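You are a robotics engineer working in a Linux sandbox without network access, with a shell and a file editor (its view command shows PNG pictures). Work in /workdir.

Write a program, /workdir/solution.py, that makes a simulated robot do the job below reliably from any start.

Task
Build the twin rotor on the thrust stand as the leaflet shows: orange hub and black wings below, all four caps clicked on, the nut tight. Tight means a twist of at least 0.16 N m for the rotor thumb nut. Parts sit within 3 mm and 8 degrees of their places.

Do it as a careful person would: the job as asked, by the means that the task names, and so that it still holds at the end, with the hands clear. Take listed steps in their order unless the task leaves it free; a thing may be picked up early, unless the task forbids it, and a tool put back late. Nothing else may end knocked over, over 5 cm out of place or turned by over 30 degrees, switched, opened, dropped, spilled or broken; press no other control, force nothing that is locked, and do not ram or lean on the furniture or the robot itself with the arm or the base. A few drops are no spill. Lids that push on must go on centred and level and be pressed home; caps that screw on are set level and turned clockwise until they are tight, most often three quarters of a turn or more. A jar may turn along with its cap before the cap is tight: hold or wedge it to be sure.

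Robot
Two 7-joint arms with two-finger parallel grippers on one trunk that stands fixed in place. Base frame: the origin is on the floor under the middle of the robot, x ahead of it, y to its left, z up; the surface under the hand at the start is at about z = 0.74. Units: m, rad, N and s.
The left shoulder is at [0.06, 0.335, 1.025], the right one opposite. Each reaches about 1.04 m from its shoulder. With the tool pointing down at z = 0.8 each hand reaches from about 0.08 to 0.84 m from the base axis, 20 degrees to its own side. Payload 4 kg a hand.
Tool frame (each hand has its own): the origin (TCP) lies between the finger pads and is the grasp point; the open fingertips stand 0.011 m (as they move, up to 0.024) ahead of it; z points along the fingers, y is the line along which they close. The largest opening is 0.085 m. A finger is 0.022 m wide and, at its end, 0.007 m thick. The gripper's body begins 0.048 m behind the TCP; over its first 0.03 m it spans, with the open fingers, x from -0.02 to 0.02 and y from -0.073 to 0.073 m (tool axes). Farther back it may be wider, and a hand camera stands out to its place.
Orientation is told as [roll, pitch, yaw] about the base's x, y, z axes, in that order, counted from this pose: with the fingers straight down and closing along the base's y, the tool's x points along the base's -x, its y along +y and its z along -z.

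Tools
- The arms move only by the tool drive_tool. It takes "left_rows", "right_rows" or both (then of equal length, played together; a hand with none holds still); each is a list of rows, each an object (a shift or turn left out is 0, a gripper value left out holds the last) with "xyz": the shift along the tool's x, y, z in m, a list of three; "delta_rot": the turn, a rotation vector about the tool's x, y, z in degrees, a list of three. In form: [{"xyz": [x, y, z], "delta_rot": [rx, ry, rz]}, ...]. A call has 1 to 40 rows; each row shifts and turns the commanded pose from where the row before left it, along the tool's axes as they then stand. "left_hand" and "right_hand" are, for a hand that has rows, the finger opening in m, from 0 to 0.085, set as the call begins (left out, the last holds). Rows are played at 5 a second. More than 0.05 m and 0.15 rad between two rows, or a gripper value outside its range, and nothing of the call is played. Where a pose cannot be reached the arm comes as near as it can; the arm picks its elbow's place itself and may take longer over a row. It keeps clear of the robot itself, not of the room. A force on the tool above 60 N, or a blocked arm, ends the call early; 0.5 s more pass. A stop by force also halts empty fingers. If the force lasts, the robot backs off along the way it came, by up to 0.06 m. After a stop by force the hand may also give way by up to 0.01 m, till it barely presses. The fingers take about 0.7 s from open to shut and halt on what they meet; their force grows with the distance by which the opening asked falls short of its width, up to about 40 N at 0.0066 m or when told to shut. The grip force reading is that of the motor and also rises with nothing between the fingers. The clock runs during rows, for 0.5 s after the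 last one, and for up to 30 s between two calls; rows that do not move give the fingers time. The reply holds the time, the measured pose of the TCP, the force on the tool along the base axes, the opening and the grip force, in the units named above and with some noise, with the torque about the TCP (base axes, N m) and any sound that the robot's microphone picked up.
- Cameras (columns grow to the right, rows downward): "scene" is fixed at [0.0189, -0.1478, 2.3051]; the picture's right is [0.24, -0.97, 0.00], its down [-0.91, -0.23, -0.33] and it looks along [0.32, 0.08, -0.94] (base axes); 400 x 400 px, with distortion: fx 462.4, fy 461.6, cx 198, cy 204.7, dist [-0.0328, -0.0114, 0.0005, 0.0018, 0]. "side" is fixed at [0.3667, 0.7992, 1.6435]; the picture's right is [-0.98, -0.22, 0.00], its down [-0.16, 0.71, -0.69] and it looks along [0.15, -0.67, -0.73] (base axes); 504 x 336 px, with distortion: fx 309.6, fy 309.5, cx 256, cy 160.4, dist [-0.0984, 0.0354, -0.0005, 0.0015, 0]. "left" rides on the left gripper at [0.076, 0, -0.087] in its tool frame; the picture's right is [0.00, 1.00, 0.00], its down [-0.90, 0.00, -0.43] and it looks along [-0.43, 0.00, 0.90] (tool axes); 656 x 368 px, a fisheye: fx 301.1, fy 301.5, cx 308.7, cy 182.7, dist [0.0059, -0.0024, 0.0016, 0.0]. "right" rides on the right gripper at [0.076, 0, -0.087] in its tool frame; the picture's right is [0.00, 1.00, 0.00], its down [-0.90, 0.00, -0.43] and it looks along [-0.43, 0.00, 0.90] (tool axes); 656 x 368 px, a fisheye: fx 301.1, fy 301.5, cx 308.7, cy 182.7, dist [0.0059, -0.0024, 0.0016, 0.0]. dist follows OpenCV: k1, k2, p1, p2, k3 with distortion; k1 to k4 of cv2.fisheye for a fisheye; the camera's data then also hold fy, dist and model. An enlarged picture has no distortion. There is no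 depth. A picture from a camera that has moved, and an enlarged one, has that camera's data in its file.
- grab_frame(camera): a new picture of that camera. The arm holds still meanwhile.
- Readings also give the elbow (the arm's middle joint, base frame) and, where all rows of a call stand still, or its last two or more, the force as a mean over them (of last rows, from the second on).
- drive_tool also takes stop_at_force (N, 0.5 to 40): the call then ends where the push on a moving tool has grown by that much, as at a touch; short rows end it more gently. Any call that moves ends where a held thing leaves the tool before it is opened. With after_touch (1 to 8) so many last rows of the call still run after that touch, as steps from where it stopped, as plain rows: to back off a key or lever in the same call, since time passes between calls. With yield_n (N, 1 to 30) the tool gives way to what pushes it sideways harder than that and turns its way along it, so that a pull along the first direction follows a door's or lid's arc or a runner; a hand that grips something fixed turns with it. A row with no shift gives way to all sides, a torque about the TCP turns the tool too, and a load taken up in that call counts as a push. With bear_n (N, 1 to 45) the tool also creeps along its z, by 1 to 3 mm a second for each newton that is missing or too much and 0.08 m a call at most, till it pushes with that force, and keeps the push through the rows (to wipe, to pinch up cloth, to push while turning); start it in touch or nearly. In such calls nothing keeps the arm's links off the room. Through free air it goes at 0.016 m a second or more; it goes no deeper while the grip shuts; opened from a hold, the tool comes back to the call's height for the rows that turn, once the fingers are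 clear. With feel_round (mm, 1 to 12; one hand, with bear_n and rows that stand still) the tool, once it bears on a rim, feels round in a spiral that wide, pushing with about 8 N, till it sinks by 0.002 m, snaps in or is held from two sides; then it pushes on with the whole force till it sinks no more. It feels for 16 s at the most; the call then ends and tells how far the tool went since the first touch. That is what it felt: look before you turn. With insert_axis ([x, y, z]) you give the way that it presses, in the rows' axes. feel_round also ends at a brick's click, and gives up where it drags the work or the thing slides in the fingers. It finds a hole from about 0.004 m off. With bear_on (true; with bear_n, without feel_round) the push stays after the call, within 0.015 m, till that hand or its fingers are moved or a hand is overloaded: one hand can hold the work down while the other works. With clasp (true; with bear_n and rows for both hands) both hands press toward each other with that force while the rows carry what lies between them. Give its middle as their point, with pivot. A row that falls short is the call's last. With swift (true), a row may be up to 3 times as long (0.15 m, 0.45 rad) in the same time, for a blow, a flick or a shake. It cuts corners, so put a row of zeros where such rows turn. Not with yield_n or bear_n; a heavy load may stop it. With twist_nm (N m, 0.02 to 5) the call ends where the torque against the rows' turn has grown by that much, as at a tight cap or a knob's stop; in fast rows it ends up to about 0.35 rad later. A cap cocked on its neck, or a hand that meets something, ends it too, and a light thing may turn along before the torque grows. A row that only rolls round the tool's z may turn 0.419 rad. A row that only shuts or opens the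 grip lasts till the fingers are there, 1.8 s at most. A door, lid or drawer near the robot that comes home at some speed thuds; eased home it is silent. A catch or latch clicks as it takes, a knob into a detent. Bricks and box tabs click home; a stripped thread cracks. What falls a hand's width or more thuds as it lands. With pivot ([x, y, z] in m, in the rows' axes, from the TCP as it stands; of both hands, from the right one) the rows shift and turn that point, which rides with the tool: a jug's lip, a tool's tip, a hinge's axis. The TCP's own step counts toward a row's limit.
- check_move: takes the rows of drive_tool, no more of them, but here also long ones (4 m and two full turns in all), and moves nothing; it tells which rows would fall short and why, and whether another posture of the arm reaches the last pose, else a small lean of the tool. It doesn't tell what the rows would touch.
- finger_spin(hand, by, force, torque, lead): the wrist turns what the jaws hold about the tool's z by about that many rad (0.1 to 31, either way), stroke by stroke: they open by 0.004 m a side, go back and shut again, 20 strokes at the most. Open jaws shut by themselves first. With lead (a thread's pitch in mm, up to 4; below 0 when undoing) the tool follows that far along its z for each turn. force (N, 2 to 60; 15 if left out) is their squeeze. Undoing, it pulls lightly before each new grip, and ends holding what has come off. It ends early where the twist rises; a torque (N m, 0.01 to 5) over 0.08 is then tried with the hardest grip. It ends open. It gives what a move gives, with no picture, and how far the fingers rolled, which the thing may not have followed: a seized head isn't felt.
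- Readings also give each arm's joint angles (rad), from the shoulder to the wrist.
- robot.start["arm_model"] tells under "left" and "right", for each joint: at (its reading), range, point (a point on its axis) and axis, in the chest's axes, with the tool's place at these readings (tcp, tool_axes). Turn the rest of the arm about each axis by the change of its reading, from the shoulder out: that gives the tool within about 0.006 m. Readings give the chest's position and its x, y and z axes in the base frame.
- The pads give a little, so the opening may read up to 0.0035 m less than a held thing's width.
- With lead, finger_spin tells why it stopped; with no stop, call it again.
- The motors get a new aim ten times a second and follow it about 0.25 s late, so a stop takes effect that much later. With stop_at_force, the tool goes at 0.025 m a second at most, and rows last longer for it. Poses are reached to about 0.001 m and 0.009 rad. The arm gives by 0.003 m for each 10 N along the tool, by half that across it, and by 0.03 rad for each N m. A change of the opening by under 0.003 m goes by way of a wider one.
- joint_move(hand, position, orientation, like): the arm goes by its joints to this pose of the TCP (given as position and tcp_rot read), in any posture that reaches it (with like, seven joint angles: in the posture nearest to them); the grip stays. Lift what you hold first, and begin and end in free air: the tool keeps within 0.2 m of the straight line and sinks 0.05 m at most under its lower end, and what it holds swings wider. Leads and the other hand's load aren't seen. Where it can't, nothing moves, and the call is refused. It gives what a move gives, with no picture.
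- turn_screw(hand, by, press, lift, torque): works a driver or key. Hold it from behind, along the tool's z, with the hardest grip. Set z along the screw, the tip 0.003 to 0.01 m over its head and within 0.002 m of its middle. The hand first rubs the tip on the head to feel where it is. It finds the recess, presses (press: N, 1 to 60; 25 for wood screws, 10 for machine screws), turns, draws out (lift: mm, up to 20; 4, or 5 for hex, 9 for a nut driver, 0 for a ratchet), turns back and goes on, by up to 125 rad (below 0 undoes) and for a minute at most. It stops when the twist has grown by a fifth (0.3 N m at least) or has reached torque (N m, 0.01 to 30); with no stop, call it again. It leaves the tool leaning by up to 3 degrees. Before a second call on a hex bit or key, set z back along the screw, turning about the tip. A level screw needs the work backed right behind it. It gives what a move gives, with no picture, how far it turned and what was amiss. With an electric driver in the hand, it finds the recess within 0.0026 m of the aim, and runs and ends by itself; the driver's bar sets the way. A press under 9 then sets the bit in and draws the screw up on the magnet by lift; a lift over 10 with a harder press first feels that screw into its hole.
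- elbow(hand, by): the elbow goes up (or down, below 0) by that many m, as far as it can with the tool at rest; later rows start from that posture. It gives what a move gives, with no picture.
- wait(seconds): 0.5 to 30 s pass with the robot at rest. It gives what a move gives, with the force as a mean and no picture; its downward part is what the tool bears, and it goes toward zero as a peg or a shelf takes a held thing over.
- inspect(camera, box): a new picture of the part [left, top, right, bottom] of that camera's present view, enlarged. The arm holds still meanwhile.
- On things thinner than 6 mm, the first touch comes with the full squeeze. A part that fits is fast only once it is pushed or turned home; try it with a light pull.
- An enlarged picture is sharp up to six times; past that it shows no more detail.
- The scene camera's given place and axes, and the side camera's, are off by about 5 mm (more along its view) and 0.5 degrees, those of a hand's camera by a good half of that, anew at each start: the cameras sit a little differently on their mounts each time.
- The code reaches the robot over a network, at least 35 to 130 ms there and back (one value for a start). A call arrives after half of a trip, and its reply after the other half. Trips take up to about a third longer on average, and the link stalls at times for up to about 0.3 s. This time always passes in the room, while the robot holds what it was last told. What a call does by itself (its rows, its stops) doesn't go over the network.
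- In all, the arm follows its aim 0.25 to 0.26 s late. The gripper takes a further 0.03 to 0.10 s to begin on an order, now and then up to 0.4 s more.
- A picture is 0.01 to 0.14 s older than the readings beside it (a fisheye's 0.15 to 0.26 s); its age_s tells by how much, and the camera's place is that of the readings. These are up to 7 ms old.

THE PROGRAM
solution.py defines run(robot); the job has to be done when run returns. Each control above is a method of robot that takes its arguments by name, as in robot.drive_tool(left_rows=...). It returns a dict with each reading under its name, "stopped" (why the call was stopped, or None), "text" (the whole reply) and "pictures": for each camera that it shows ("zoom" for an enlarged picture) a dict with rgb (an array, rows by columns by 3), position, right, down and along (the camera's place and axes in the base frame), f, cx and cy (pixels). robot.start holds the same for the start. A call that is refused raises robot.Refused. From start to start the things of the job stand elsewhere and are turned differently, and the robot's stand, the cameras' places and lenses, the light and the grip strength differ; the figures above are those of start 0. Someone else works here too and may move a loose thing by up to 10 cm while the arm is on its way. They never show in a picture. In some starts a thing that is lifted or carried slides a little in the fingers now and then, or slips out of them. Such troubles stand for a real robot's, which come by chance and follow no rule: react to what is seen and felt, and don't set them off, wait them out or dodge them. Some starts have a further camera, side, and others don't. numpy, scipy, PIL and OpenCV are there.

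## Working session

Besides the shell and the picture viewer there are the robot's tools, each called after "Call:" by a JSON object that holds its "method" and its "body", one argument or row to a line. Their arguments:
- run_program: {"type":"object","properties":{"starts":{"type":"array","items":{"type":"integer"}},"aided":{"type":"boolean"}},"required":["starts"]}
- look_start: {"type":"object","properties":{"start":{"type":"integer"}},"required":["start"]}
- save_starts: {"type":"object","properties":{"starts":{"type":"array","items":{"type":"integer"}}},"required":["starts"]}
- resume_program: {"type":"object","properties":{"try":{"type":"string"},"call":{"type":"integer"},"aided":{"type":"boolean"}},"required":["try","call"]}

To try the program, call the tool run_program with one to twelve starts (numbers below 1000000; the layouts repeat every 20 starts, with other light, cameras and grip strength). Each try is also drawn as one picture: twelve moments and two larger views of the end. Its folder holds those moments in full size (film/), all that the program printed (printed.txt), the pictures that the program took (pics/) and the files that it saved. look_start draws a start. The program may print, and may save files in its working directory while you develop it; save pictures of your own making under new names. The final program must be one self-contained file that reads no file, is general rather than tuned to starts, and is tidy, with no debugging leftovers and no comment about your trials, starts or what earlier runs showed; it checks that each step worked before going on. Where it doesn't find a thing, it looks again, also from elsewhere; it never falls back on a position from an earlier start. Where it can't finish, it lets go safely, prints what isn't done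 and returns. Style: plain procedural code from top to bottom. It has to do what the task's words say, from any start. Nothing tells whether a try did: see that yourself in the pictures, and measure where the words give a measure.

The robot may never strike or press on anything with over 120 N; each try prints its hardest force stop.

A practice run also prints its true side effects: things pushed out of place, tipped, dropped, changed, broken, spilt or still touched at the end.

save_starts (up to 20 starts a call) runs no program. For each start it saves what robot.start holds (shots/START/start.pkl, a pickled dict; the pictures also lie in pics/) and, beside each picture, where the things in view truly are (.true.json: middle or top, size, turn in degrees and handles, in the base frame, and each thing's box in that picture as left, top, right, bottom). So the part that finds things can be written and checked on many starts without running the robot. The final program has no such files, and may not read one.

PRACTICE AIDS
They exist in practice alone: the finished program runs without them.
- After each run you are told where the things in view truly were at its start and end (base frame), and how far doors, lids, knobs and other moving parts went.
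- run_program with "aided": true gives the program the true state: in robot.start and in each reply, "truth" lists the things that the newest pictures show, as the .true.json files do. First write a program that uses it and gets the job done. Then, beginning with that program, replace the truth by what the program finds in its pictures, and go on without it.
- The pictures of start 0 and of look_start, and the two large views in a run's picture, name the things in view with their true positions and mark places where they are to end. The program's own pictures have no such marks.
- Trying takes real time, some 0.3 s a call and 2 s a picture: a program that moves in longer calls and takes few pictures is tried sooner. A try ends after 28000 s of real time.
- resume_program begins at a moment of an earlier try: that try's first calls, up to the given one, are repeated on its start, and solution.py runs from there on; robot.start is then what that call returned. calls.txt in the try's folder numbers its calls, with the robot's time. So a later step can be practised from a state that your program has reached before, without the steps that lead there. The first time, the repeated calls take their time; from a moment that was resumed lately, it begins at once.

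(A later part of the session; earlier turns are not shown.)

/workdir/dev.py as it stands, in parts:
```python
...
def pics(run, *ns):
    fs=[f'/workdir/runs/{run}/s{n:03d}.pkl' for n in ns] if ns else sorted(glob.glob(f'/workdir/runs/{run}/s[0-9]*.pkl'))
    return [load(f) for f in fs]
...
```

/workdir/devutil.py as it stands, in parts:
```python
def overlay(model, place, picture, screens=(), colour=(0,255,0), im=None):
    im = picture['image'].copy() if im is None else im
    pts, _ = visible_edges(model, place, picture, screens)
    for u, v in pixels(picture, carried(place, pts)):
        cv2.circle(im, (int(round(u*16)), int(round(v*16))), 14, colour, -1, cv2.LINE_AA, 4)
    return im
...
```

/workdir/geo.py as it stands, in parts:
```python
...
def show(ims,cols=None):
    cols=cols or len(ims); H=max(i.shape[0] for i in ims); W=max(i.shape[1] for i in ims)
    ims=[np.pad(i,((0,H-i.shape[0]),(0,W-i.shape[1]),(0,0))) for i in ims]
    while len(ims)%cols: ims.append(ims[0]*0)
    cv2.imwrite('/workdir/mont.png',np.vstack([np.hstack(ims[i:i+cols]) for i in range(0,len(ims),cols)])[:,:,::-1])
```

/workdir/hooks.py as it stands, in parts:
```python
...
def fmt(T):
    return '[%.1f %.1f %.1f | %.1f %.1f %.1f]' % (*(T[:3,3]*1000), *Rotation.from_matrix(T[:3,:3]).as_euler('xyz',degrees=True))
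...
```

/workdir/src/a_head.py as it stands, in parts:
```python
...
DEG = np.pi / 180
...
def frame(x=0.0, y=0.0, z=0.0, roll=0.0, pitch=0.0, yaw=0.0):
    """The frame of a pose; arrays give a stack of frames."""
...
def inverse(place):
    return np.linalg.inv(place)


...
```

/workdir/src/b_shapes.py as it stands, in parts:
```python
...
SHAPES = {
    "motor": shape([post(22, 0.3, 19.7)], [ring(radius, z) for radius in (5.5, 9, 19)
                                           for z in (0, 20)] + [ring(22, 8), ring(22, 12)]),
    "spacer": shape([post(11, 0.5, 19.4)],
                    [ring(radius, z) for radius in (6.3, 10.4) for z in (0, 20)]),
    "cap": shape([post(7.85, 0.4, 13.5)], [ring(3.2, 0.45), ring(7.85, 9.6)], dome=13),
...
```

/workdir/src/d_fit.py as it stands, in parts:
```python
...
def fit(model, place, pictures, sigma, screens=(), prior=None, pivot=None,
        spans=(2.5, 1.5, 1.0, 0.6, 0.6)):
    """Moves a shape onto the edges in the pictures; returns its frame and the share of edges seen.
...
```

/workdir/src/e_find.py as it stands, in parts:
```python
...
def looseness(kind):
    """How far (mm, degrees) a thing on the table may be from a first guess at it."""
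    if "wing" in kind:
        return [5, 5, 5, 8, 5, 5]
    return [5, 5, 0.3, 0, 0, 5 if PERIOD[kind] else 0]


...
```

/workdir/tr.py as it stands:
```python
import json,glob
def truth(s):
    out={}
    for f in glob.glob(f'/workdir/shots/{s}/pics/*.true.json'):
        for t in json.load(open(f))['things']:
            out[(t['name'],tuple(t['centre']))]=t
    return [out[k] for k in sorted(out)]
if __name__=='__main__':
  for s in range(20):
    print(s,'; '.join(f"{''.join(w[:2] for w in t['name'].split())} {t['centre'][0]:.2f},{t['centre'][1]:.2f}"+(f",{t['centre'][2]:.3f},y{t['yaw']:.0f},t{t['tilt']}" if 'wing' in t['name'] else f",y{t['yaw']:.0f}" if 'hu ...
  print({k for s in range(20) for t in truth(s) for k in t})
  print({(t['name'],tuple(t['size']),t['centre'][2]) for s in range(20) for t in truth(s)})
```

```bash
cd /workdir && grep -B1 -A1 "isn't where" runs/030_start26/detail.txt | cut -c1-200; grep -A3 "white wing" runs/030_start26/detail.txt | cut -c1-260 | head -60; grep -h "seen" runs/030_*/detail.txt runs/029_*/detail.txt | sed 's/.*\] \[\(.*\)\] moved.*/\1/' | awk '{m=$1; if($2>m)m=$2; printf "%.1f\n", int(m*10)/10}' | sort | uniq -c; sed -n 1,166p src/b_shapes.py
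```

```text
[614/739 c247 #54]    seen [389.6 139.6 738.2 | 1.1 1.5 89.7] [0.45 0.45] moved [0.2 0.1 -2.8 | 1.1 1.6 -0.1]
[614/739 c247 #54]    SETBACK it isn't where it was
[656/792 c272 #64]    rotor orange hub was -0.2 turned by 0.4 [0.15 0.16 0.24 0.78 0.25 0.16]
--
[702/852 c288 #70]    seen [389.6 139.1 739.1 | 2.0 1.6 89.6] [0.31 0.31] moved [0.3 -0.5 -1.7 | 2.0 -1.0 -0.0]
[702/852 c288 #70]    SETBACK it isn't where it was
[747/915 c314 #80]    rotor orange hub was 0.3 turned by -0.0 [0.14 0.18 0.24 0.81 0.26 0.16]
[111/137 c51 #20] leaflet 0.69 [711. 297.]; rest 0.80 [ 583. -286.]; rest 0.74 [557. 293.]; motor 0.80 [ 387. -245.]; motor 0.74 [ 475. -185.]; orange hub 0.83 [407. 114.]; black wing 0.95 [462. 470.]; black wing 0.93 [547. 303.]; cap 0.92 [ 689. -175.]; cap 0
[111/144 c53 #20] motor right tilt +38 grip 3 cost 2.5 from [475.0 -185.5 739.9 | 0.0 -0.0 0.0] to stand
[127/150 c55 #21]    seen [475.3 -185.5 739.9 | 0.0 -0.0 0.0] [0.94 0.94] moved [0.3 -0.0 -0.0 | -0.0 -0.0 0.0]
[133/156 c57 #21]    shut 44.2 [-0.7 -0.6 -0.9] 43.1 [0.2 -0.5 0.1 | 0.1 -0.0 0.0]
--
[218/252 c90 #26] white wing right tilt +0 grip 6 cost 2.2 from [612.5 -138.4 740.6 | -0.0 0.5 -95.8] to TABLE [390.0 210.0 740.0 | 0.0 0.0 90.0] tip 0 -> 0
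[231/260 c94 #28]    seen [613.0 -138.3 741.0 | -2.2 0.1 -95.7] [0.96 0.96] moved [-0.1 0.5 0.4 | -2.2 -0.4 0.1]
[237/265 c96 #28]    shut 15.6 [0.  0.8 0.7] 42.5 [-0.0 0.6 0.2 | 0.0 -0.0 0.1]
[254/284 c100 #28]    lower to -8.0: [-0.2 0.4 1.0 | -0.0 -0.0 -0.2] [-1.4 -0.1  0.9] STOP 
--
[605/728 c243 #52] white wing left tilt -15 grip 6 cost 3.8 from [389.6 139.3 741.0 | 0.0 -0.0 89.8] to blue hub
[614/739 c247 #54]    seen [389.6 139.6 738.2 | 1.1 1.5 89.7] [0.45 0.45] moved [0.2 0.1 -2.8 | 1.1 1.6 -0.1]
[614/739 c247 #54]    SETBACK it isn't where it was
[656/792 c272 #64]    rotor orange hub was -0.2 turned by 0.4 [0.15 0.16 0.24 0.78 0.25 0.16]
--
[656/799 c272 #64] leaflet 0.69 [711. 297.]; rest 0.92 [ 583. -287.]; rest 0.89 [557. 293.]; white wing 0.96 [390. 139.]; white wing 0.83 [ 699. -136.]; cap 0.90 [ 689. -175.]; cap 0.89 [ 460. -261.]; panel 0.75 [ 823. -104.]; nut 0.90 [ 349. -130.]
[689/836 c282 #68]    identify white wing 430 0.95 3 | 430 0.95 3 | 429 0.95 3 | 364 0.90 178 | 364 0.90 178
[689/836 c282 #68]    examined white wing [390.0 139.2 740.5 | -0.0 2.6 89.6] -> [389.1 138.9 740.8 | 0.3 2.6 89.6] lean 3 430 0.95, next 364, 4 pictures
[689/844 c284 #68] white wing left tilt -25 grip 7 cost 4.3 from [389.1 138.9 740.8 | -0.0 2.6 89.6] to blue hub
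[702/852 c288 #70]    seen [389.6 139.1 739.1 | 2.0 1.6 89.6] [0.31 0.31] moved [0.3 -0.5 -1.7 | 2.0 -1.0 -0.0]
[702/852 c288 #70]    SETBACK it isn't where it was
[747/915 c314 #80]    rotor orange hub was 0.3 turned by -0.0 [0.14 0.18 0.24 0.81 0.26 0.16]
--
[747/922 c314 #80] leaflet 0.69 [711. 297.]; rest 0.94 [ 583. -286.]; rest 0.86 [557. 293.]; white wing 0.96 [390. 139.]; white wing 0.81 [ 699. -136.]; cap 0.92 [ 690. -175.]; cap 0.90 [ 460. -261.]; panel 0.75 [ 823. -104.]; nut 0.90 [ 349. -130.]
[781/961 c324 #84]    identify white wing 444 0.94 3 | 444 0.94 3 | 443 0.94 3 | 349 0.89 178 | 348 0.89 178
[781/961 c324 #84]    examined white wing [389.9 139.3 740.1 | -0.0 2.5 89.6] -> [389.1 139.1 741.6 | 0.6 2.7 89.6] lean 3 444 0.94, next 350, 4 pictures
[781/968 c326 #84] white wing left tilt +15 grip 0 cost 4.3 from [389.2 139.1 741.6 | -0.0 2.7 89.6] to blue hub
[794/977 c330 #86]    seen [389.4 139.0 741.2 | -0.2 2.6 89.6] [0.99 0.99] moved [-0.1 -0.2 -0.4 | -0.2 -0.1 -0.0]
[800/982 c332 #86]    shut 16.1 [ 0.4 -0.4 -0.4] 43.1 [-0.3 -0.1 0.1 | 0.1 -0.0 -0.0]
[814/1016 c336 #87]    held [0.0 -0.2 0.0 | -0.0 -0.0 -0.2] 0.99 slid [-0.0 -0.3 -0.1 | -0.1 -0.6 -0.1] 0.98 shift 0.18
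--
[833/1047 c346 #88] white wing right tilt -25 grip 10 cost 4.9 from [699.4 -135.9 740.9 | -0.0 2.5 79.4] to blue hub
[839/1056 c350 #90]    seen [699.6 -135.8 740.6 | -0.4 2.0 79.3] [0.98 0.98] moved [0.2 -0.1 -0.3 | -0.4 -0.5 -0.1]
[845/1062 c352 #90]    shut 16.1 [0.9 0.6 0.6] 43.1 [1.0 0.1 0.6 | -0.0 0.1 0.1]
[855/1077 c355 #91]    held [-0.0 0.0 0.1 | -0.0 0.0 0.0] 0.83 slid [0.2 -0.0 1.3 | -0.0 0.6 0.1] 0.91 shift 0.15
      1 0.0
      1 0.3
      1 0.4
      3 0.5
      1 0.6
      8 0.7
     54 0.8
    174 0.9
     36 1.0


# ---------------------------------------------------------------- shapes (given in mm)

def post(radius, bottom, top, x=0.0, y=0.0):
    return "post", np.array([x, y, radius, bottom, top]) * MM


def block(x0, x1, y0, y1, z0, z1):
    return "block", np.sort([[x0, y0, z0], [x1, y1, z1]], axis=0) * MM


def ring(radius, z, x=0.0, y=0.0):
    """Points and tangents along a level circle."""
    angles = np.linspace(0, 2 * np.pi, int(16 + 2.5 * radius), endpoint=False)
    cos, sin = np.cos(angles), np.sin(angles)
    points = np.c_[x + radius * cos, y + radius * sin, np.full(len(angles), z)] * MM
    return points, np.c_[-sin, cos, np.zeros(len(angles))]


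def line(*corners):
    """Points and tangents along straight pieces from corner to corner."""
    corners = np.array(corners, float)
    points, tangents = [], []
    for start, end in zip(corners, corners[1:]):
        count = max(1, int(np.linalg.norm(end - start) / 2.2))
        points.append(start + np.outer((np.arange(count) + 0.5) / count, end - start))
        tangents.append(np.tile(unit(end - start), (count, 1)))
    return np.vstack(points) * MM, np.vstack(tangents)


def block_edges(solid):
    (x0, y0, z0), (x1, y1, z1) = solid[1] / MM
    corners = [(x0, y0), (x1, y0), (x1, y1), (x0, y1)]
    rims = [line(*[(x, y, z) for x, y in corners + corners[:1]]) for z in (z0, z1)]
    return rims + [line((x, y, z0), (x, y, z1)) for x, y in corners]


def shape(solids, marks=(), plain=(), bulk=(), dome=np.inf):
    """Solids show their edges and hide others, marks are further edges, plain solids only hide.

    Bulk is further room that the thing takes up. Above the height dome it is rounded, so that
    its edges show on the far side only.
    """
    edges = list(marks)
    for solid in solids:
        if solid[0] == "block":
            edges += block_edges(solid)
        else:
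            x, y, radius, bottom, top = solid[1] / MM
            edges += [ring(radius, bottom, x, y), ring(radius, top, x, y)]
    bulk = [*solids, *plain, *bulk]
    ends = np.vstack([size if kind == "block" else
                      [[*size[:2] - size[2], size[3]], [*size[:2] + size[2], size[4]]]
                      for kind, size in bulk])
    return {"solids": [*solids, *plain], "bulk": bulk, "dome": dome * MM,
            "corners": np.stack(np.meshgrid(*zip(ends.min(0), ends.max(0))), -1).reshape(-1, 3),
            "posts": [size for kind, size in solids if kind == "post"],
            "points": np.vstack([edge[0] for edge in edges]),
            "tangents": np.vstack([edge[1] for edge in edges])}


PIN_RADIUS, PIN_TOP, HUB_FLOOR, ROOT_HEIGHT = 30 * MM, 28 * MM, 6 * MM, 12 * MM
BLADE = [(36, 9.4, 7, 1.0), (47, 14.5, 7.2, 2.5), (71, 16.7, 7, 2.5), (111, 14.2, 7, 1.5),
         (130, 12.3, 7, 1.25), (146.5, 9.8, 6.5, 0.75), (150.2, 4.5, 7, 0.5)]


def wing_shape(twist):
    """BLADE lists distance from the bore, half width, height and the rise of the leading edge."""
    left = [(x, half, z + twist * rise) for x, half, z, rise in BLADE]
    right = [(x, -half, z - twist * rise) for x, half, z, rise in BLADE]
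    top = ROOT_HEIGHT / MM
    tip_border = line(left[4], (BLADE[4][0], 0, 8.5), right[4])
    return shape([block(-9, 34, -8, 8, 0, top)],
                 [ring(3.25, 0), ring(3.25, top), line(*left, *right[::-1]), tip_border],
                 plain=[block(34, 42, -8, 8, 6, 8), block(42, 128, -11, 11, 6.5, 7.5)],
                 bulk=[block(34, 42, -11, 11, 3, 11), block(42, 150, -16, 16, 4, 10)])


def hub_shape():
    walls = [block(22 * a, 46 * a, 8.7 * b, 11.3 * b, 6, 14) for a in (-1, 1) for b in (-1, 1)]
    pins = [post(3, 6, 27, x) for x in (-30, 30)]
    return shape([post(11, 6, 33.7), block(-46, 46, -11.3, 11.3, 0, 6)] + walls + pins,
                 [ring(5.5, 0), ring(5.5, 34)])


def panel_shape():
    cells = [line((-38, -38, 3), (38, -38, 3), (38, 38, 3), (-38, 38, 3), (-38, -38, 3))]
    return shape([post(12, 3, 15.7), block(-40, 40, -40, 40, 0, 3)], [ring(5.5, 16)] + cells)


def leaflet_shape():
    """A board that leans back from its lower edge; steps stand in for its slope."""
    face = line((0, -212, 0), (0, 212, 0), (148, 212, 264), (148, -212, 264), (0, -212, 0))
    steps = np.linspace(0, 1, 9)[1:]
    return shape([], [face], [block(148 * k, 160, -212, 212, 0, 264 * k) for k in steps],
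                 [block(148 * k - 24, 170, -220, 220, 0, 264 * k + 5) for k in steps])


SHAPES = {
    "motor": shape([post(22, 0.3, 19.7)], [ring(radius, z) for radius in (5.5, 9, 19)
                                           for z in (0, 20)] + [ring(22, 8), ring(22, 12)]),
    "spacer": shape([post(11, 0.5, 19.4)],
                    [ring(radius, z) for radius in (6.3, 10.4) for z in (0, 20)]),
    "cap": shape([post(7.85, 0.4, 13.5)], [ring(3.2, 0.45), ring(7.85, 9.6)], dome=13),
    "nut": shape([post(15.55, 3.8, 16)], [ring(4.7, 0), ring(9, 0), ring(4.7, 16)],
                 [post(9, 0, 3.8)]),
    "panel": panel_shape(),
    "orange hub": hub_shape(),
    "blue hub": hub_shape(),
    "black wing": wing_shape(-1),
    "white wing": wing_shape(1),
    "rest": shape([block(-70, 70, -55, 55, 0, 5)],
                  bulk=[block(57 * end, 63 * end, -55, 55, 0, 10) for end in (-1, 1)]),
    "leaflet": leaflet_shape(),
    "wall": shape([block(395, 500, -900, 900, 0, 900)]),
}

SCREWS = np.array([[x, y, 15.1] for x in (-44, 44) for y in (-64, 64)]) * MM
FLANGE, SHOULDER, SHAFT_TIP = 40 * MM, 184 * MM, 198.5 * MM
SHAPES["stand"] = shape(
    [block(-55, 55, -75, 75, 0, 12), block(-14, 14, -32, 32, 12, 34), post(20, 34, 40)],
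    [ring(radius, 15.1, x, y) for x, y, _ in SCREWS / MM for radius in (2.2, 4.7)],
    [post(5, 40, SHAFT_TIP / MM)])


def tip_reach(opening):
    """How far the fingertips stand ahead of the tool's origin."""
    return np.sqrt(0.05715 ** 2 - (opening / 2 - 0.0051) ** 2) - 0.0325


def finger_solids(opening):
    tip, half = tip_reach(opening) / MM, opening / 2 / MM
    solids = []
    for side in (-1, 1):
        solids += [block(-11, 11, side * half, side * (half + 7), tip - 38, tip),
                   block(-11, 11, side * (half + 7), side * (half + 14), tip - 44, tip - 6),
                   block(-15, 15, side * half, side * (half + 32), tip - 58, tip - 39),
                   block(-20, 20, side * min(half, 9), side * 68, -85, tip - 56)]
    return solids


HAND_SOLIDS = [block(-20, 20, -42, 42, -100, -48), post(38, -350, -98), post(55, -365, -255),
               block(-55, -30, -17, 17, -123, -82), block(62, 99, -15, 15, -118, -82),
               block(35, 65, -8, 8, -128, -100), block(30, 80, -48, 48, -176, -134)]


def hidden(solids, points, eye, swell):
    """Which points are out of the eye's sight behind the solids, grown all round by swell."""
    rays = eye - points
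    rays[np.abs(rays) < 1e-9] = 1e-9
    result = np.zeros(len(points), bool)
    for kind, size in solids:
        if kind == "block":
            cuts = np.stack([size[0] - swell - points, size[1] + swell - points]) / rays
            enter, leave = cuts.min(0).max(1), cuts.max(0).min(1)
        else:
            offset, flat = points[:, :2] - size[:2], rays[:, :2]
            a, b = (flat ** 2).sum(1), (offset * flat).sum(1)
            root = np.sqrt(np.maximum(
                b * b - a * ((offset ** 2).sum(1) - (size[2] + swell) ** 2), 0))
            cuts = (np.array([[size[3] - swell], [size[4] + swell]]) - points[:, 2]) / rays[:, 2]
            enter = np.maximum((-b - root) / a, cuts.min(0))
            leave = np.minimum((-b + root) / a, cuts.max(0))
        result |= np.maximum(enter, 0) < np.minimum(leave, 1)
    return result
```

```bash
cd /workdir && cat > v1.py <<'E'
from dev import *
cases=[('030_start26',(53,54),'state09',frame(.3891,.1389,.7408,0,2.6*DEG,89.6*DEG)),('030_start26',(69,70),'state09',frame(.3891,.1389,.7408,0,2.6*DEG,89.6*DEG)),
('030_start38',(74,75),'state10',frame(.7004,-.0799,.740,0,2.6*DEG,44.8*DEG)),('030_start36',(68,69),'state09',frame(.6104,-.3458,.740,0,2.5*DEG,174.3*DEG))]
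ims=[]; M=SHAPES['white wing']
for run,ns,st,pl in cases:
    P=pics(run,*ns)
    both,s=fit(M,pl,P,looseness('white wing'),(),spans=(4,2.5,1.5,1,.6,.6))
    print(run,ns,fmt(both),round(s,2))
    for p in P:
        one,s=fit(M,pl,[p],looseness('white wing'),(),spans=(4,2.5,1.5,1,.6,.6))
        print('   ',fmt(one),round(s,2),'tool',fmt(p['tool']),'reading vs tool',fmt(inverse(p['reading'])@p['tool']), p['t'])
        ims.append(overlay(M,both,p))
show(ims,4,500)
E
python v1.py; sed -n '/^24[3-7] /,/^248 /p' runs/030_start26/replies.txt | grep -v "^right\|chest" | cut -c1-200 | head -70
```

```text
030_start26 (53, 54) [389.6 139.5 738.4 | 1.1 1.6 89.7] 0.71
    [389.6 139.3 740.6 | 1.0 2.3 89.6] 0.96 tool [390.6 172.2 1008.7 | -179.9 -15.1 -90.2] reading vs tool [-0.0 -0.0 0.0 | -0.0 -0.0 0.0] 612.0
    [389.0 139.1 740.7 | 0.7 2.4 89.7] 0.97 tool [389.8 172.2 835.5 | 179.8 -15.0 -90.2] reading vs tool [0.0 -0.0 0.0 | 0.1 0.0 -0.0] 614.1
030_start26 (69, 70) [389.6 139.1 739.1 | 2.0 1.6 89.6] 0.67
    [389.9 139.1 740.1 | 0.9 2.1 89.6] 1.0 tool [389.7 186.7 1009.1 | 179.9 -27.7 -90.3] reading vs tool [0.0 -0.0 0.0 | 0.0 0.1 -0.0] 699.5
    [389.8 139.1 740.5 | -2.2 2.5 89.9] 0.99 tool [389.7 185.9 829.8 | -179.8 -27.4 -90.6] reading vs tool [-0.0 -0.0 0.0 | -0.0 0.0 0.0] 701.7
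030_start38 (74, 75) [700.8 -79.5 740.4 | -0.6 2.2 44.8] 0.76
    [700.5 -79.1 739.7 | 1.0 2.0 44.7] 1.0 tool [701.0 -83.9 1006.1 | -179.6 -25.1 44.7] reading vs tool [0.0 0.0 0.0 | 0.0 -0.0 0.1] 772.9
    [700.8 -79.7 740.5 | 1.1 2.1 44.7] 1.0 tool [699.2 -82.1 830.1 | -179.5 -25.3 44.6] reading vs tool [0.0 -0.0 0.0 | 0.0 -0.0 0.1] 774.9
030_start36 (68, 69) [614.1 -347.9 738.2 | 0.2 2.3 174.3] 0.75
    [614.0 -348.3 737.9 | 1.9 2.3 174.2] 1.0 tool [575.9 -341.0 1009.2 | 179.9 -17.7 -5.9] reading vs tool [0.0 0.0 0.0 | 0.0 -0.0 0.0] 796.6
    [614.0 -347.8 737.9 | 2.4 2.2 174.2] 0.94 tool [572.3 -340.9 830.0 | 179.9 -17.5 -5.8] reading vs tool [-0.0 -0.0 0.0 | 0.0 -0.0 0.0] 799.5
243 check_move {'left_rows': 7}
every row is in reach
244 drive_tool {'left_rows': 14, 'left_hand': 0.085}
t: 612.0
left_position: [0.3906, 0.1722, 1.0087]
left_tcp_rot: [-0.002, 0.264, 1.567]
left_ft_force: [0.5, 0.4, 0.0]
left_mean force: [-0.24, -0.12, -0.47]
left_torque: [0.0, -0.02, 0.01]
left_width: 0.0853
left_grip_force: 0.1
left_joint angles: [-0.272, 0.171, -0.576, 1.866, -0.182, 1.061, 1.363]
left_elbow: [0.123, 0.3511, 1.4387]
left joints allow a turn about the tool's z of: [3.142, -4.538]
245 inspect {'camera': 'left', 'box': [236, 126, 383, 273]}
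4.24 times; it has an f, cx and cy of its own
246 drive_tool {'left_rows': 7, 'left_hand': 0.028}
t: 614.1
left_position: [0.3898, 0.1722, 0.8355]
left_tcp_rot: [0.005, 0.262, 1.567]
left_ft_force: [0.3, 0.1, -0.7]
left_mean force: [0.07, -0.04, -0.72]
left_torque: [-0.02, 0.03, -0.03]
left_width: 0.0281
left_grip_force: 0.1
left_joint angles: [-0.145, 0.501, -0.496, 2.15, -0.047, 0.471, 1.326]
left_elbow: [0.2575, 0.3659, 1.3964]
left joints allow a turn about the tool's z of: [2.967, -5.411]
247 inspect {'camera': 'left', 'box': [183, 118, 433, 368]}
2.13 times; it has an f, cx and cy of its own
248 drive_tool {'left_rows': 7}
```

View /workdir/mont.png

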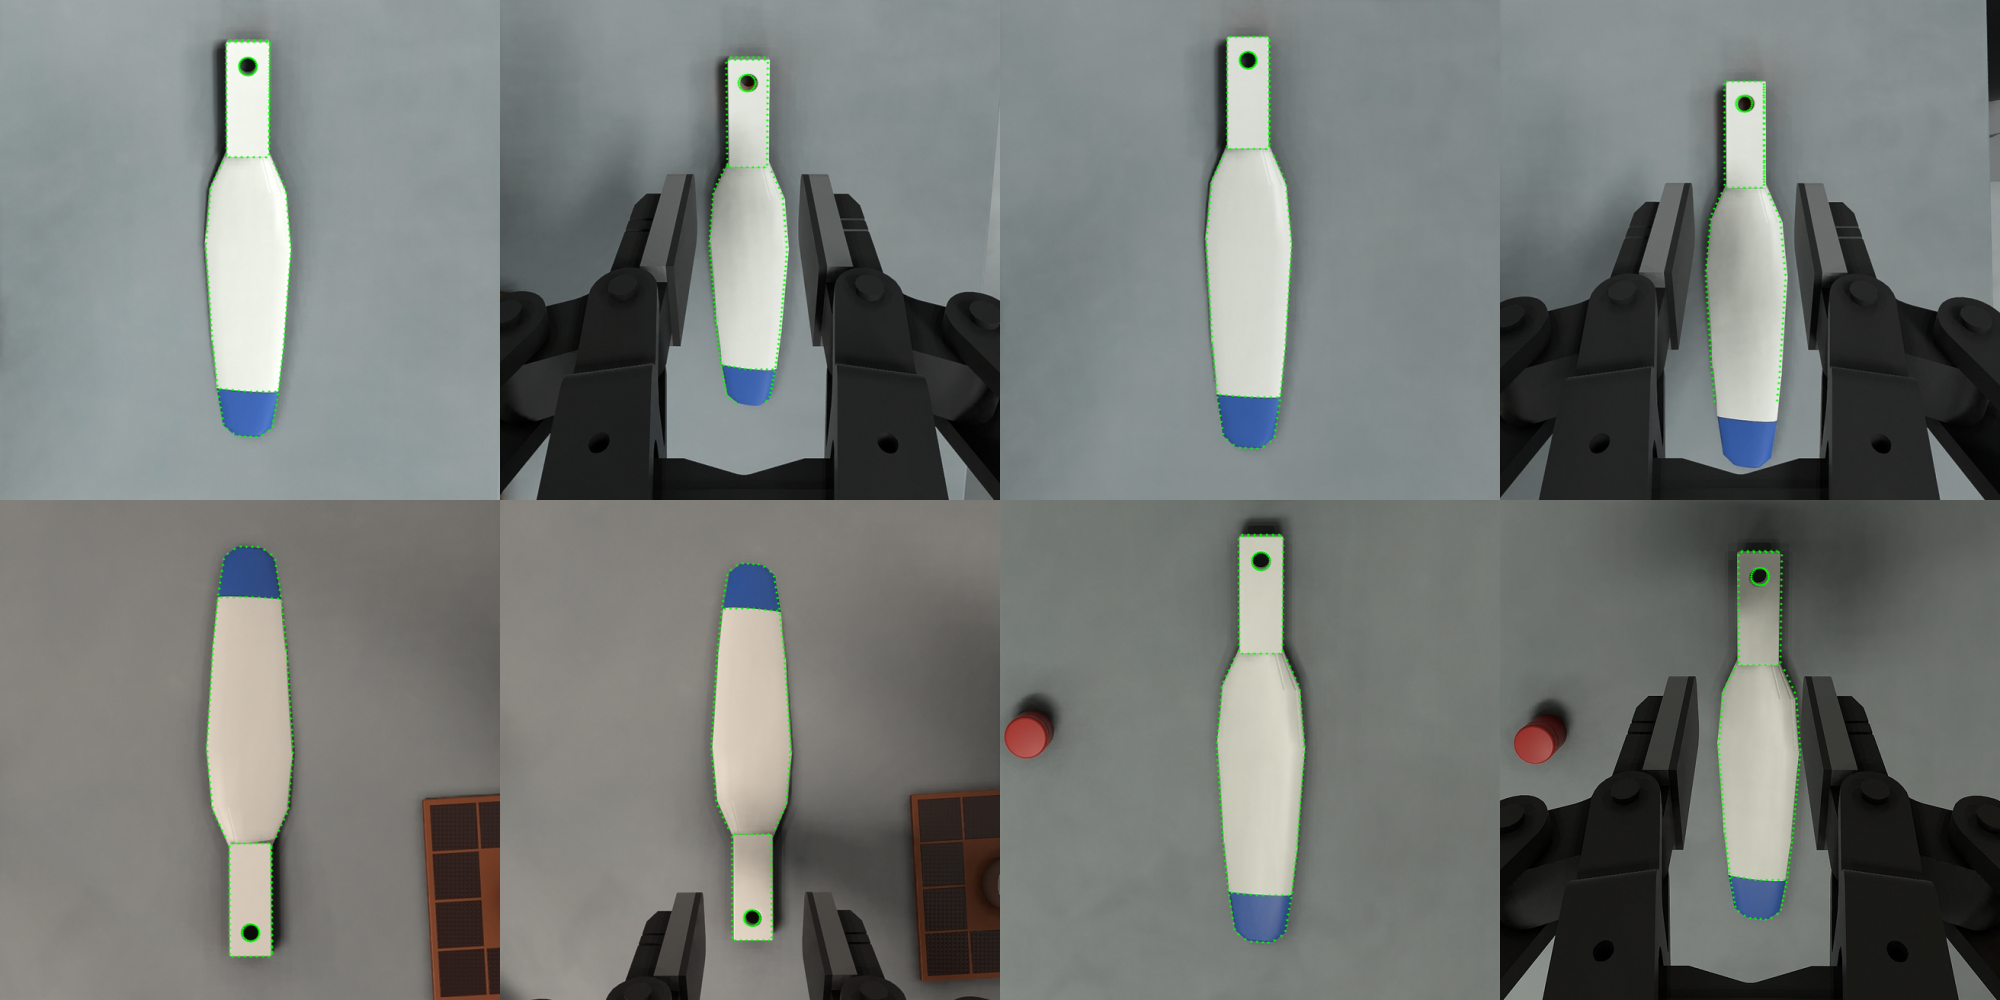

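```bash
cd /workdir && cat src/g_calibrate.py; head -45 runs/030_start36/detail.txt | cut -c1-250; for s in 20 21 23 26 32 36 38 39; do echo $s; grep -E "\] (left|right) \[" runs/030_start$s/detail.txt | cut -c1-200; done
```

```text
# ---------------------------------------------------------------- calibrating on the stand's screws

def socket_pixel(picture, point):
    """Where the dark socket of the screw near a point appears; None if it doesn't show."""
    step = 0.1 * MM
    xs, ys = np.mgrid[-110:111, -110:111] * step
    points = point + np.stack([xs, ys, 0 * xs], -1)
    spots = pixels(picture, points)
    grey = np.log(sample(picture["image"].mean(2).astype(np.float32), spots) + 10)
    radius = np.hypot(xs, ys)[70:-70, 70:-70]
    head, socket = (radius > 2.7 * MM) & (radius < 3.5 * MM), radius < 2 * MM
    match = cv2.filter2D(grey, -1, (head / head.sum() - socket / socket.sum()).astype(np.float32))
    best = np.unravel_index(match.argmax(), match.shape)
    if match[best] > 0.3 and in_picture(picture, spots[best], 15):
        return spots[best]
    return None


def solve_calibration(pictures, stand):
    """The camera's calibration, the stand's frame as that hand knows it, and the typical miss."""
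    sightings = []
    for index, picture in enumerate(pictures):
        screws = carried(stand, SCREWS)
        seen = in_sight(picture, screws, [(SHAPES["stand"]["solids"][1:], stand)])
        for screw, point in zip(SCREWS[seen], screws[seen]):
            spot = socket_pixel(picture, point)
            if spot is not None:
                sightings.append((index, screw, spot))

    def moved_stand(values):
        return stand @ frame(*values[9:12], yaw=values[12])

    def misses(values):
        views = [placed_picture(picture, values[:9]) for picture in pictures]
        place = moved_stand(values)
        off = [(pixels(views[index], carried(place, screw[None]))[0] - spot)
               * pixel_size(views[index], place) / (0.15 * MM) for index, screw, spot in sightings]
        turns = [Rotation.from_matrix(view["tool"][:3, :3] @ view["reading"][:3, :3].T).as_rotvec()
                 / 0.0015 for view in views]
        return np.concatenate(off + turns + [values / 0.006])

    solved = least_squares(misses, np.zeros(13), x_scale=1e-3, loss="soft_l1")
    miss = np.median(np.abs(solved.fun[:2 * len(sightings)])) * 0.15 * MM
    return solved.x[:9], moved_stand(solved.x), miss if len(sightings) >= 14 else np.inf


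def view_poses(hand, point, distance, tilt, yaws):
    """Poses from which the camera sees a point a little short of the fingertips."""
    tools = tool_frame([[0, 0, 0, 0, -tilt, yaw] for yaw in yaws])
    tools[:, :3, 3] = point - (tools @ MOUNT @ [0, -0.3 * distance, distance, 1])[:, :3]
    return wound(hand, tools)


def varied_views(poses, cost, count):
    """Some of the easier poses that differ as much as they can, ordered by their yaw."""
    poses = poses[cost < max(2.0, np.sort(cost)[8])]
    turns = tool_frame(poses)[:, :3, :3].reshape(-1, 9)
    chosen = [np.abs(poses[:, 5]).argmax()] if len(poses) else []
    while 0 < len(chosen) < count:
        chosen.append(np.linalg.norm(turns[:, None] - turns[chosen], axis=2).min(1).argmax())
    return sorted(poses[chosen], key=lambda pose: -abs(pose[5]))


def calibration_views(hand, stand):
    """Five poses above the shaft's tip that show the stand's screws."""
    point, yaws = stand[:3, 3] + [0, 0, SCREWS[0, 2]], np.arange(0, 360, 15) * DEG
    poses = np.vstack([view_poses(hand, point, distance, tilt * DEG, yaws)
                       for distance, tilt in ((0.31, 0), (0.32, 20), (0.35, 35), (0.42, 35))])
    poses = poses[poses[:, 2] > TABLE + SHAFT_TIP + 0.025]
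    cost = (strain(hand, np.stack([ready(hand, poses), poses], 1))
            + hand_crowding(tool_frame(poses)[:, None], 0.085, world["things"]))
    return varied_views(poses, cost, 5)


def calibrate(robot, hand, stand):
    """Calibrates a hand's camera, with more pictures if the first ones don't agree."""
    pictures = []
    for rise in (0.0, 0.02, 0.01):
        for pose in calibration_views(hand, stand):
            drive(robot, hand, [shifted(pose, dz=rise)], rest=3)
            pictures.append(snap(robot, hand, stand[:3, 3], 0.095))
        calibration, place, miss = solve_calibration(pictures, stand)
        if miss < 0.25 * MM:
            arms[hand].update(calibration=calibration, stand=place)
            return True
    return False
[0/0 c0 #0] checkpoint 0
[74/98 c38 #15] left [ 1.46 -2.1   2.74 -0.55 -3.18  1.38 -1.18 -1.06  0.62] [605.0 120.1 739.7 | -0.0 0.0 -0.0]
[94/126 c50 #20] right [-1.87 -3.8   3.27 -2.56  0.71 -2.96 -1.11 -0.21 -0.28] [606.0 120.1 736.2 | -0.0 0.0 0.2]
[94/138 c50 #20] leaflet 0.71 [791. 438.]; rest 0.97 [635. 395.]; rest 0.69 [ 631. -152.]; motor 0.79 [671. 253.]; motor 0.77 [585. 235.]; orange hub 0.72 [432. 278.]; black wing 0.84 [516. 345.]; black wing 0.80 [726. 437.]; cap 0.94 [520. 149.]; ca
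[94/146 c52 #20] motor left tilt +38 grip 3 cost 2.3 from [584.7 234.9 739.8 | 0.0 -0.0 0.0] to stand
[114/154 c54 #21]    seen [584.4 235.0 739.7 | -0.0 -0.0 0.0] [0.97 0.97] moved [-0.3 0.1 -0.1 | -0.0 -0.0 0.0]
[120/159 c56 #21]    shut 42.4 [ 0.5 -0.4 -0.2] 39.4 [-1.1 0.1 1.3 | -0.0 0.2 0.1]
[126/170 c59 #22]    held [-0.1 -0.1 0.1 | 0.0 -0.1 0.0] 0.88 slid [-0.6 -0.1 -0.1 | -0.0 -0.1 0.0] 0.89 shift 0.06
[140/187 c62 #22]    lower to -3.0: [0.6 0.1 -0.2 | 0.1 -0.0 -0.0] [-0.1  0.3  3.9]  
[145/194 c66 #23]    after [-0.1 -0.1 -0.6 | 0.0 0.0 -0.0] 0.94
[155/201 c68 #23] checkpoint 1
[155/202 c70 #23] orange hub right tilt +38 grip 15 cost 2.7 from [431.9 277.7 739.6 | -0.0 -0.0 94.1] to stand
[162/209 c72 #24]    seen [433.1 273.3 739.4 | -0.0 -0.0 95.0] [0.56 0.62] moved [-4.5 -0.8 -0.3 | -0.0 -0.0 0.9]
[169/214 c74 #24]    shut 22.0 [ 0.4 -0.2  0.6] 40.0 [-0.8 -0.5 0.0 | -0.1 -0.2 -0.0]
[178/230 c77 #25]    held [-0.0 0.0 0.0 | 0.0 -0.0 -1.7] 0.51 slid [5.0 0.2 -0.1 | 0.3 -5.1 -0.8] 0.68 shift 1.14
[184/235 c79 #25]    lower to -3.0: [-1.9 -0.5 137.0 | 0.2 0.3 0.4] [-0.1 -0.7  1. ] STOP 
[188/239 c81 #25]    lower to -3.0: [-1.0 0.3 136.1 | 0.2 0.4 -0.1] [-0.6  0.7  0.2] STOP 
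[194/247 c83 #25]    lower to -3.0: [3.9 -0.3 118.3 | -0.0 -0.5 -0.1] [-0.3 -2.2 -1. ] STOP 
[197/251 c85 #25]    lower to -3.0: [4.6 -0.1 118.4 | -0.2 -0.1 0.0] [-1.1 -2.2 -0.5] STOP 
[200/254 c87 #25]    lower to -3.0: [3.1 -0.8 118.5 | 0.1 0.4 0.3] [-0.7  0.  -0.3] STOP 
[203/260 c89 #25]    lower to -3.0: [3.2 0.8 117.6 | 0.3 0.1 0.1] [-1.1 -1.2 -1.7] STOP 
[206/264 c91 #25]    lower to -3.0: [0.6 0.4 122.3 | 0.5 0.2 0.3] [-1.  -2.1  0.7] STOP 
[210/268 c93 #25]    lower to -3.0: [3.6 0.4 122.1 | -0.0 -0.3 -0.1] [-1.  -1.5 -0.7] STOP 
[212/273 c95 #26]    held [-0.0 0.1 0.1 | -0.0 -0.0 -9.0] 0.43 slid [2.4 0.3 1.6 | 1.9 -9.8 -8.7] 0.64 shift 6.88
[217/280 c97 #26]    lower to -3.0: [1.2 0.3 134.0 | -0.1 -0.1 0.0] [-0.3 -1.8 -0.8] STOP 
[221/284 c99 #26]    lower to -3.0: [-1.2 -0.7 136.6 | 0.2 0.2 0.0] [0.  0.1 0.3] STOP 
[227/291 c101 #26]    lower to -3.0: [-0.0 0.4 122.0 | -0.2 0.2 0.1] [ 0.7 -0.5  0.3] STOP 
[230/296 c103 #26]    lower to -3.0: [1.8 0.4 121.3 | 0.3 -0.1 -0.1] [-0.1 -3.4  0.5] STOP 
[234/300 c105 #26]    lower to -3.0: [1.0 -0.5 121.1 | -0.0 -0.1 -0.0] [ 0.2 -1.8  0.1] STOP 
[237/304 c107 #26]    lower to -3.0: [0.7 0.4 121.6 | 0.4 0.1 -0.1] [ 0.2 -2.9  0.7] STOP 
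[242/308 c109 #26]    lower to -3.0: [-0.0 -0.1 99.7 | -0.2 0.2 -0.1] [ 0.6 -0.6 -7.3] STOP 
[244/312 c111 #26]    lower to -3.0: [4.4 0.0 102.0 | -0.1 -0.3 -0.1] [-0.3 -2.1 -6.7] STOP 
[246/315 c112 #26]    SETBACK it doesn't go on
[261/332 c117 #26]    lower to -8.0: [-0.9 1.2 -0.4 | 0.0 0.2 -0.2] [-0.2 -0.5  1.2] STOP 
[306/390 c142 #36] leaflet 0.71 [791. 438.]; rest 0.96 [635. 395.]; rest 0.70 [ 631. -152.]; orange hub 0.69 [451. 253.]; black wing 0.86 [516. 344.]; black wing 0.76 [725. 436.]; cap 0.92 [520. 149.]; cap 0.86 [498. 541.]; cap 0.66 [ 553. -252.]; ca
[306/398 c144 #36] orange hub left tilt +38 grip 15 cost 2.5 from [451.2 250.9 739.6 | 0.0 0.2 -90.2] to stand
[324/403 c146 #37]    seen [450.1 253.6 739.6 | 0.0 0.2 -95.2] [0.89 0.88] moved [-2.7 -1.1 -0.1 | 0.0 -0.0 -5.0]
[330/407 c148 #37]    shut 21.9 [-0.6 -0.5  0.1] 40.0 [-0.9 -1.7 -0.6 | 0.1 0.1 0.0]
[337/416 c151 #38]    held [-0.1 -0.1 0.2 | -0.0 0.0 -0.1] 0.81 slid [-0.4 -0.1 0.2 | -0.0 -0.2 -0.1] 0.85 shift 0.18
[350/433 c154 #38]    lower to -3.0: [0.4 0.2 -0.2 | -0.1 0.0 0.1] [-1.5  1.   4.9]  
[354/440 c158 #39]    hub [-0.0 0.1 60.0 | -0.0 -0.0 90.3] 0.75 41
[354/440 c158 #39]    after [-0.2 0.0 -0.7 | -0.0 -0.0 0.1] 0.76
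[363/445 c160 #39] checkpoint 2
[363/452 c162 #39] black wing left tilt +0 grip 9 cost 4.5 from [725.5 437.2 739.8 | -0.0 2.5 82.1] to TABLE [450.0 270.0 740.0 | 0.0 0.0 -90.0] tip 0 -> 0
[374/461 c166 #41]    seen [724.5 436.8 740.8 | -1.8 2.9 82.2] [0.77 0.78] moved [-0.6 0.9 0.9 | -1.8 0.3 0.1]
20
[70/84 c37 #15] left [-0.7  -0.81 -0.51 -0.03  1.16  2.62  1.25  0.58 -0.67] [554.9 20.1 740.4 | -0.0 0.0 0.1]
[96/116 c49 #20] right [-0.79 -2.3  -0.72 -3.99 -3.61  4.17  1.1  -0.    0.18] [554.9 20.1 739.8 | -0.0 0.0 -0.1]
21
[77/87 c38 #15] left [ 0.16  0.03 -1.57 -4.97  0.43  2.55  0.27  1.85  1.47] [455.0 20.1 740.2 | -0.0 -0.0 0.2]
[105/114 c51 #20] right [-3.95  0.55  3.32 -0.24 -3.93  1.55  0.97  1.49  1.05] [455.1 20.3 739.6 | -0.0 -0.0 -0.1]
23
[76/84 c38 #15] left [-0.7  -0.07 -3.83  0.9  -1.35 -3.6  -0.85  0.43 -0.02] [555.1 20.1 740.0 | -0.0 -0.0 179.9]
[104/113 c51 #20] right [ 1.95  2.61  4.08  3.31  2.79 -2.08 -0.82  1.08  0.69] [555.0 20.1 740.0 | -0.0 -0.0 179.9]
26
[85/98 c39 #15] left [ 1.61 -0.82 -0.37 -0.65 -1.7   1.1  -1.31  2.16  1.46] [555.1 -29.9 740.0 | 0.0 -0.0 -0.2]
[111/127 c51 #20] right [ 3.5  -2.5   0.82  2.1   0.11 -1.44 -0.65  2.55  1.29] [555.0 -29.9 740.2 | 0.0 -0.0 -0.1]
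32
[76/86 c38 #15] left [ 2.47 -2.36 -4.97 -2.6  -0.96  3.12 -2.4  -0.6  -0.75] [555.0 69.9 739.6 | -0.0 -0.0 -0.1]
[103/114 c51 #20] right [-1.92  0.21  1.29  0.61 -3.61 -3.3  -1.55 -0.5  -0.83] [555.1 70.0 740.6 | -0.0 -0.0 -0.1]
36
[74/98 c38 #15] left [ 1.46 -2.1   2.74 -0.55 -3.18  1.38 -1.18 -1.06  0.62] [605.0 120.1 739.7 | -0.0 0.0 -0.0]
[94/126 c50 #20] right [-1.87 -3.8   3.27 -2.56  0.71 -2.96 -1.11 -0.21 -0.28] [606.0 120.1 736.2 | -0.0 0.0 0.2]
38
[75/83 c38 #15] left [ 0.23 -3.84 -3.87 -2.51 -0.23  1.44  0.55  0.11  0.55] [555.2 70.2 739.6 | -0.0 0.0 -0.2]
[102/111 c51 #20] right [-0.3   3.15  0.28 -0.77  0.43  5.53 -0.1   0.83  0.12] [555.0 70.0 739.8 | -0.0 0.0 -0.1]
39
[71/84 c37 #15] left [ 1.3   2.79  1.23  1.45 -1.91 -0.29 -0.49 -1.73  0.17] [455.2 120.4 740.2 | -0.0 -0.0 -0.1]
[98/117 c50 #20] right [-0.61 -1.92 -4.71 -0.4   2.17 -1.76 -0.84 -1.19  0.54] [454.9 120.2 739.5 | -0.0 -0.0 0.0]
```

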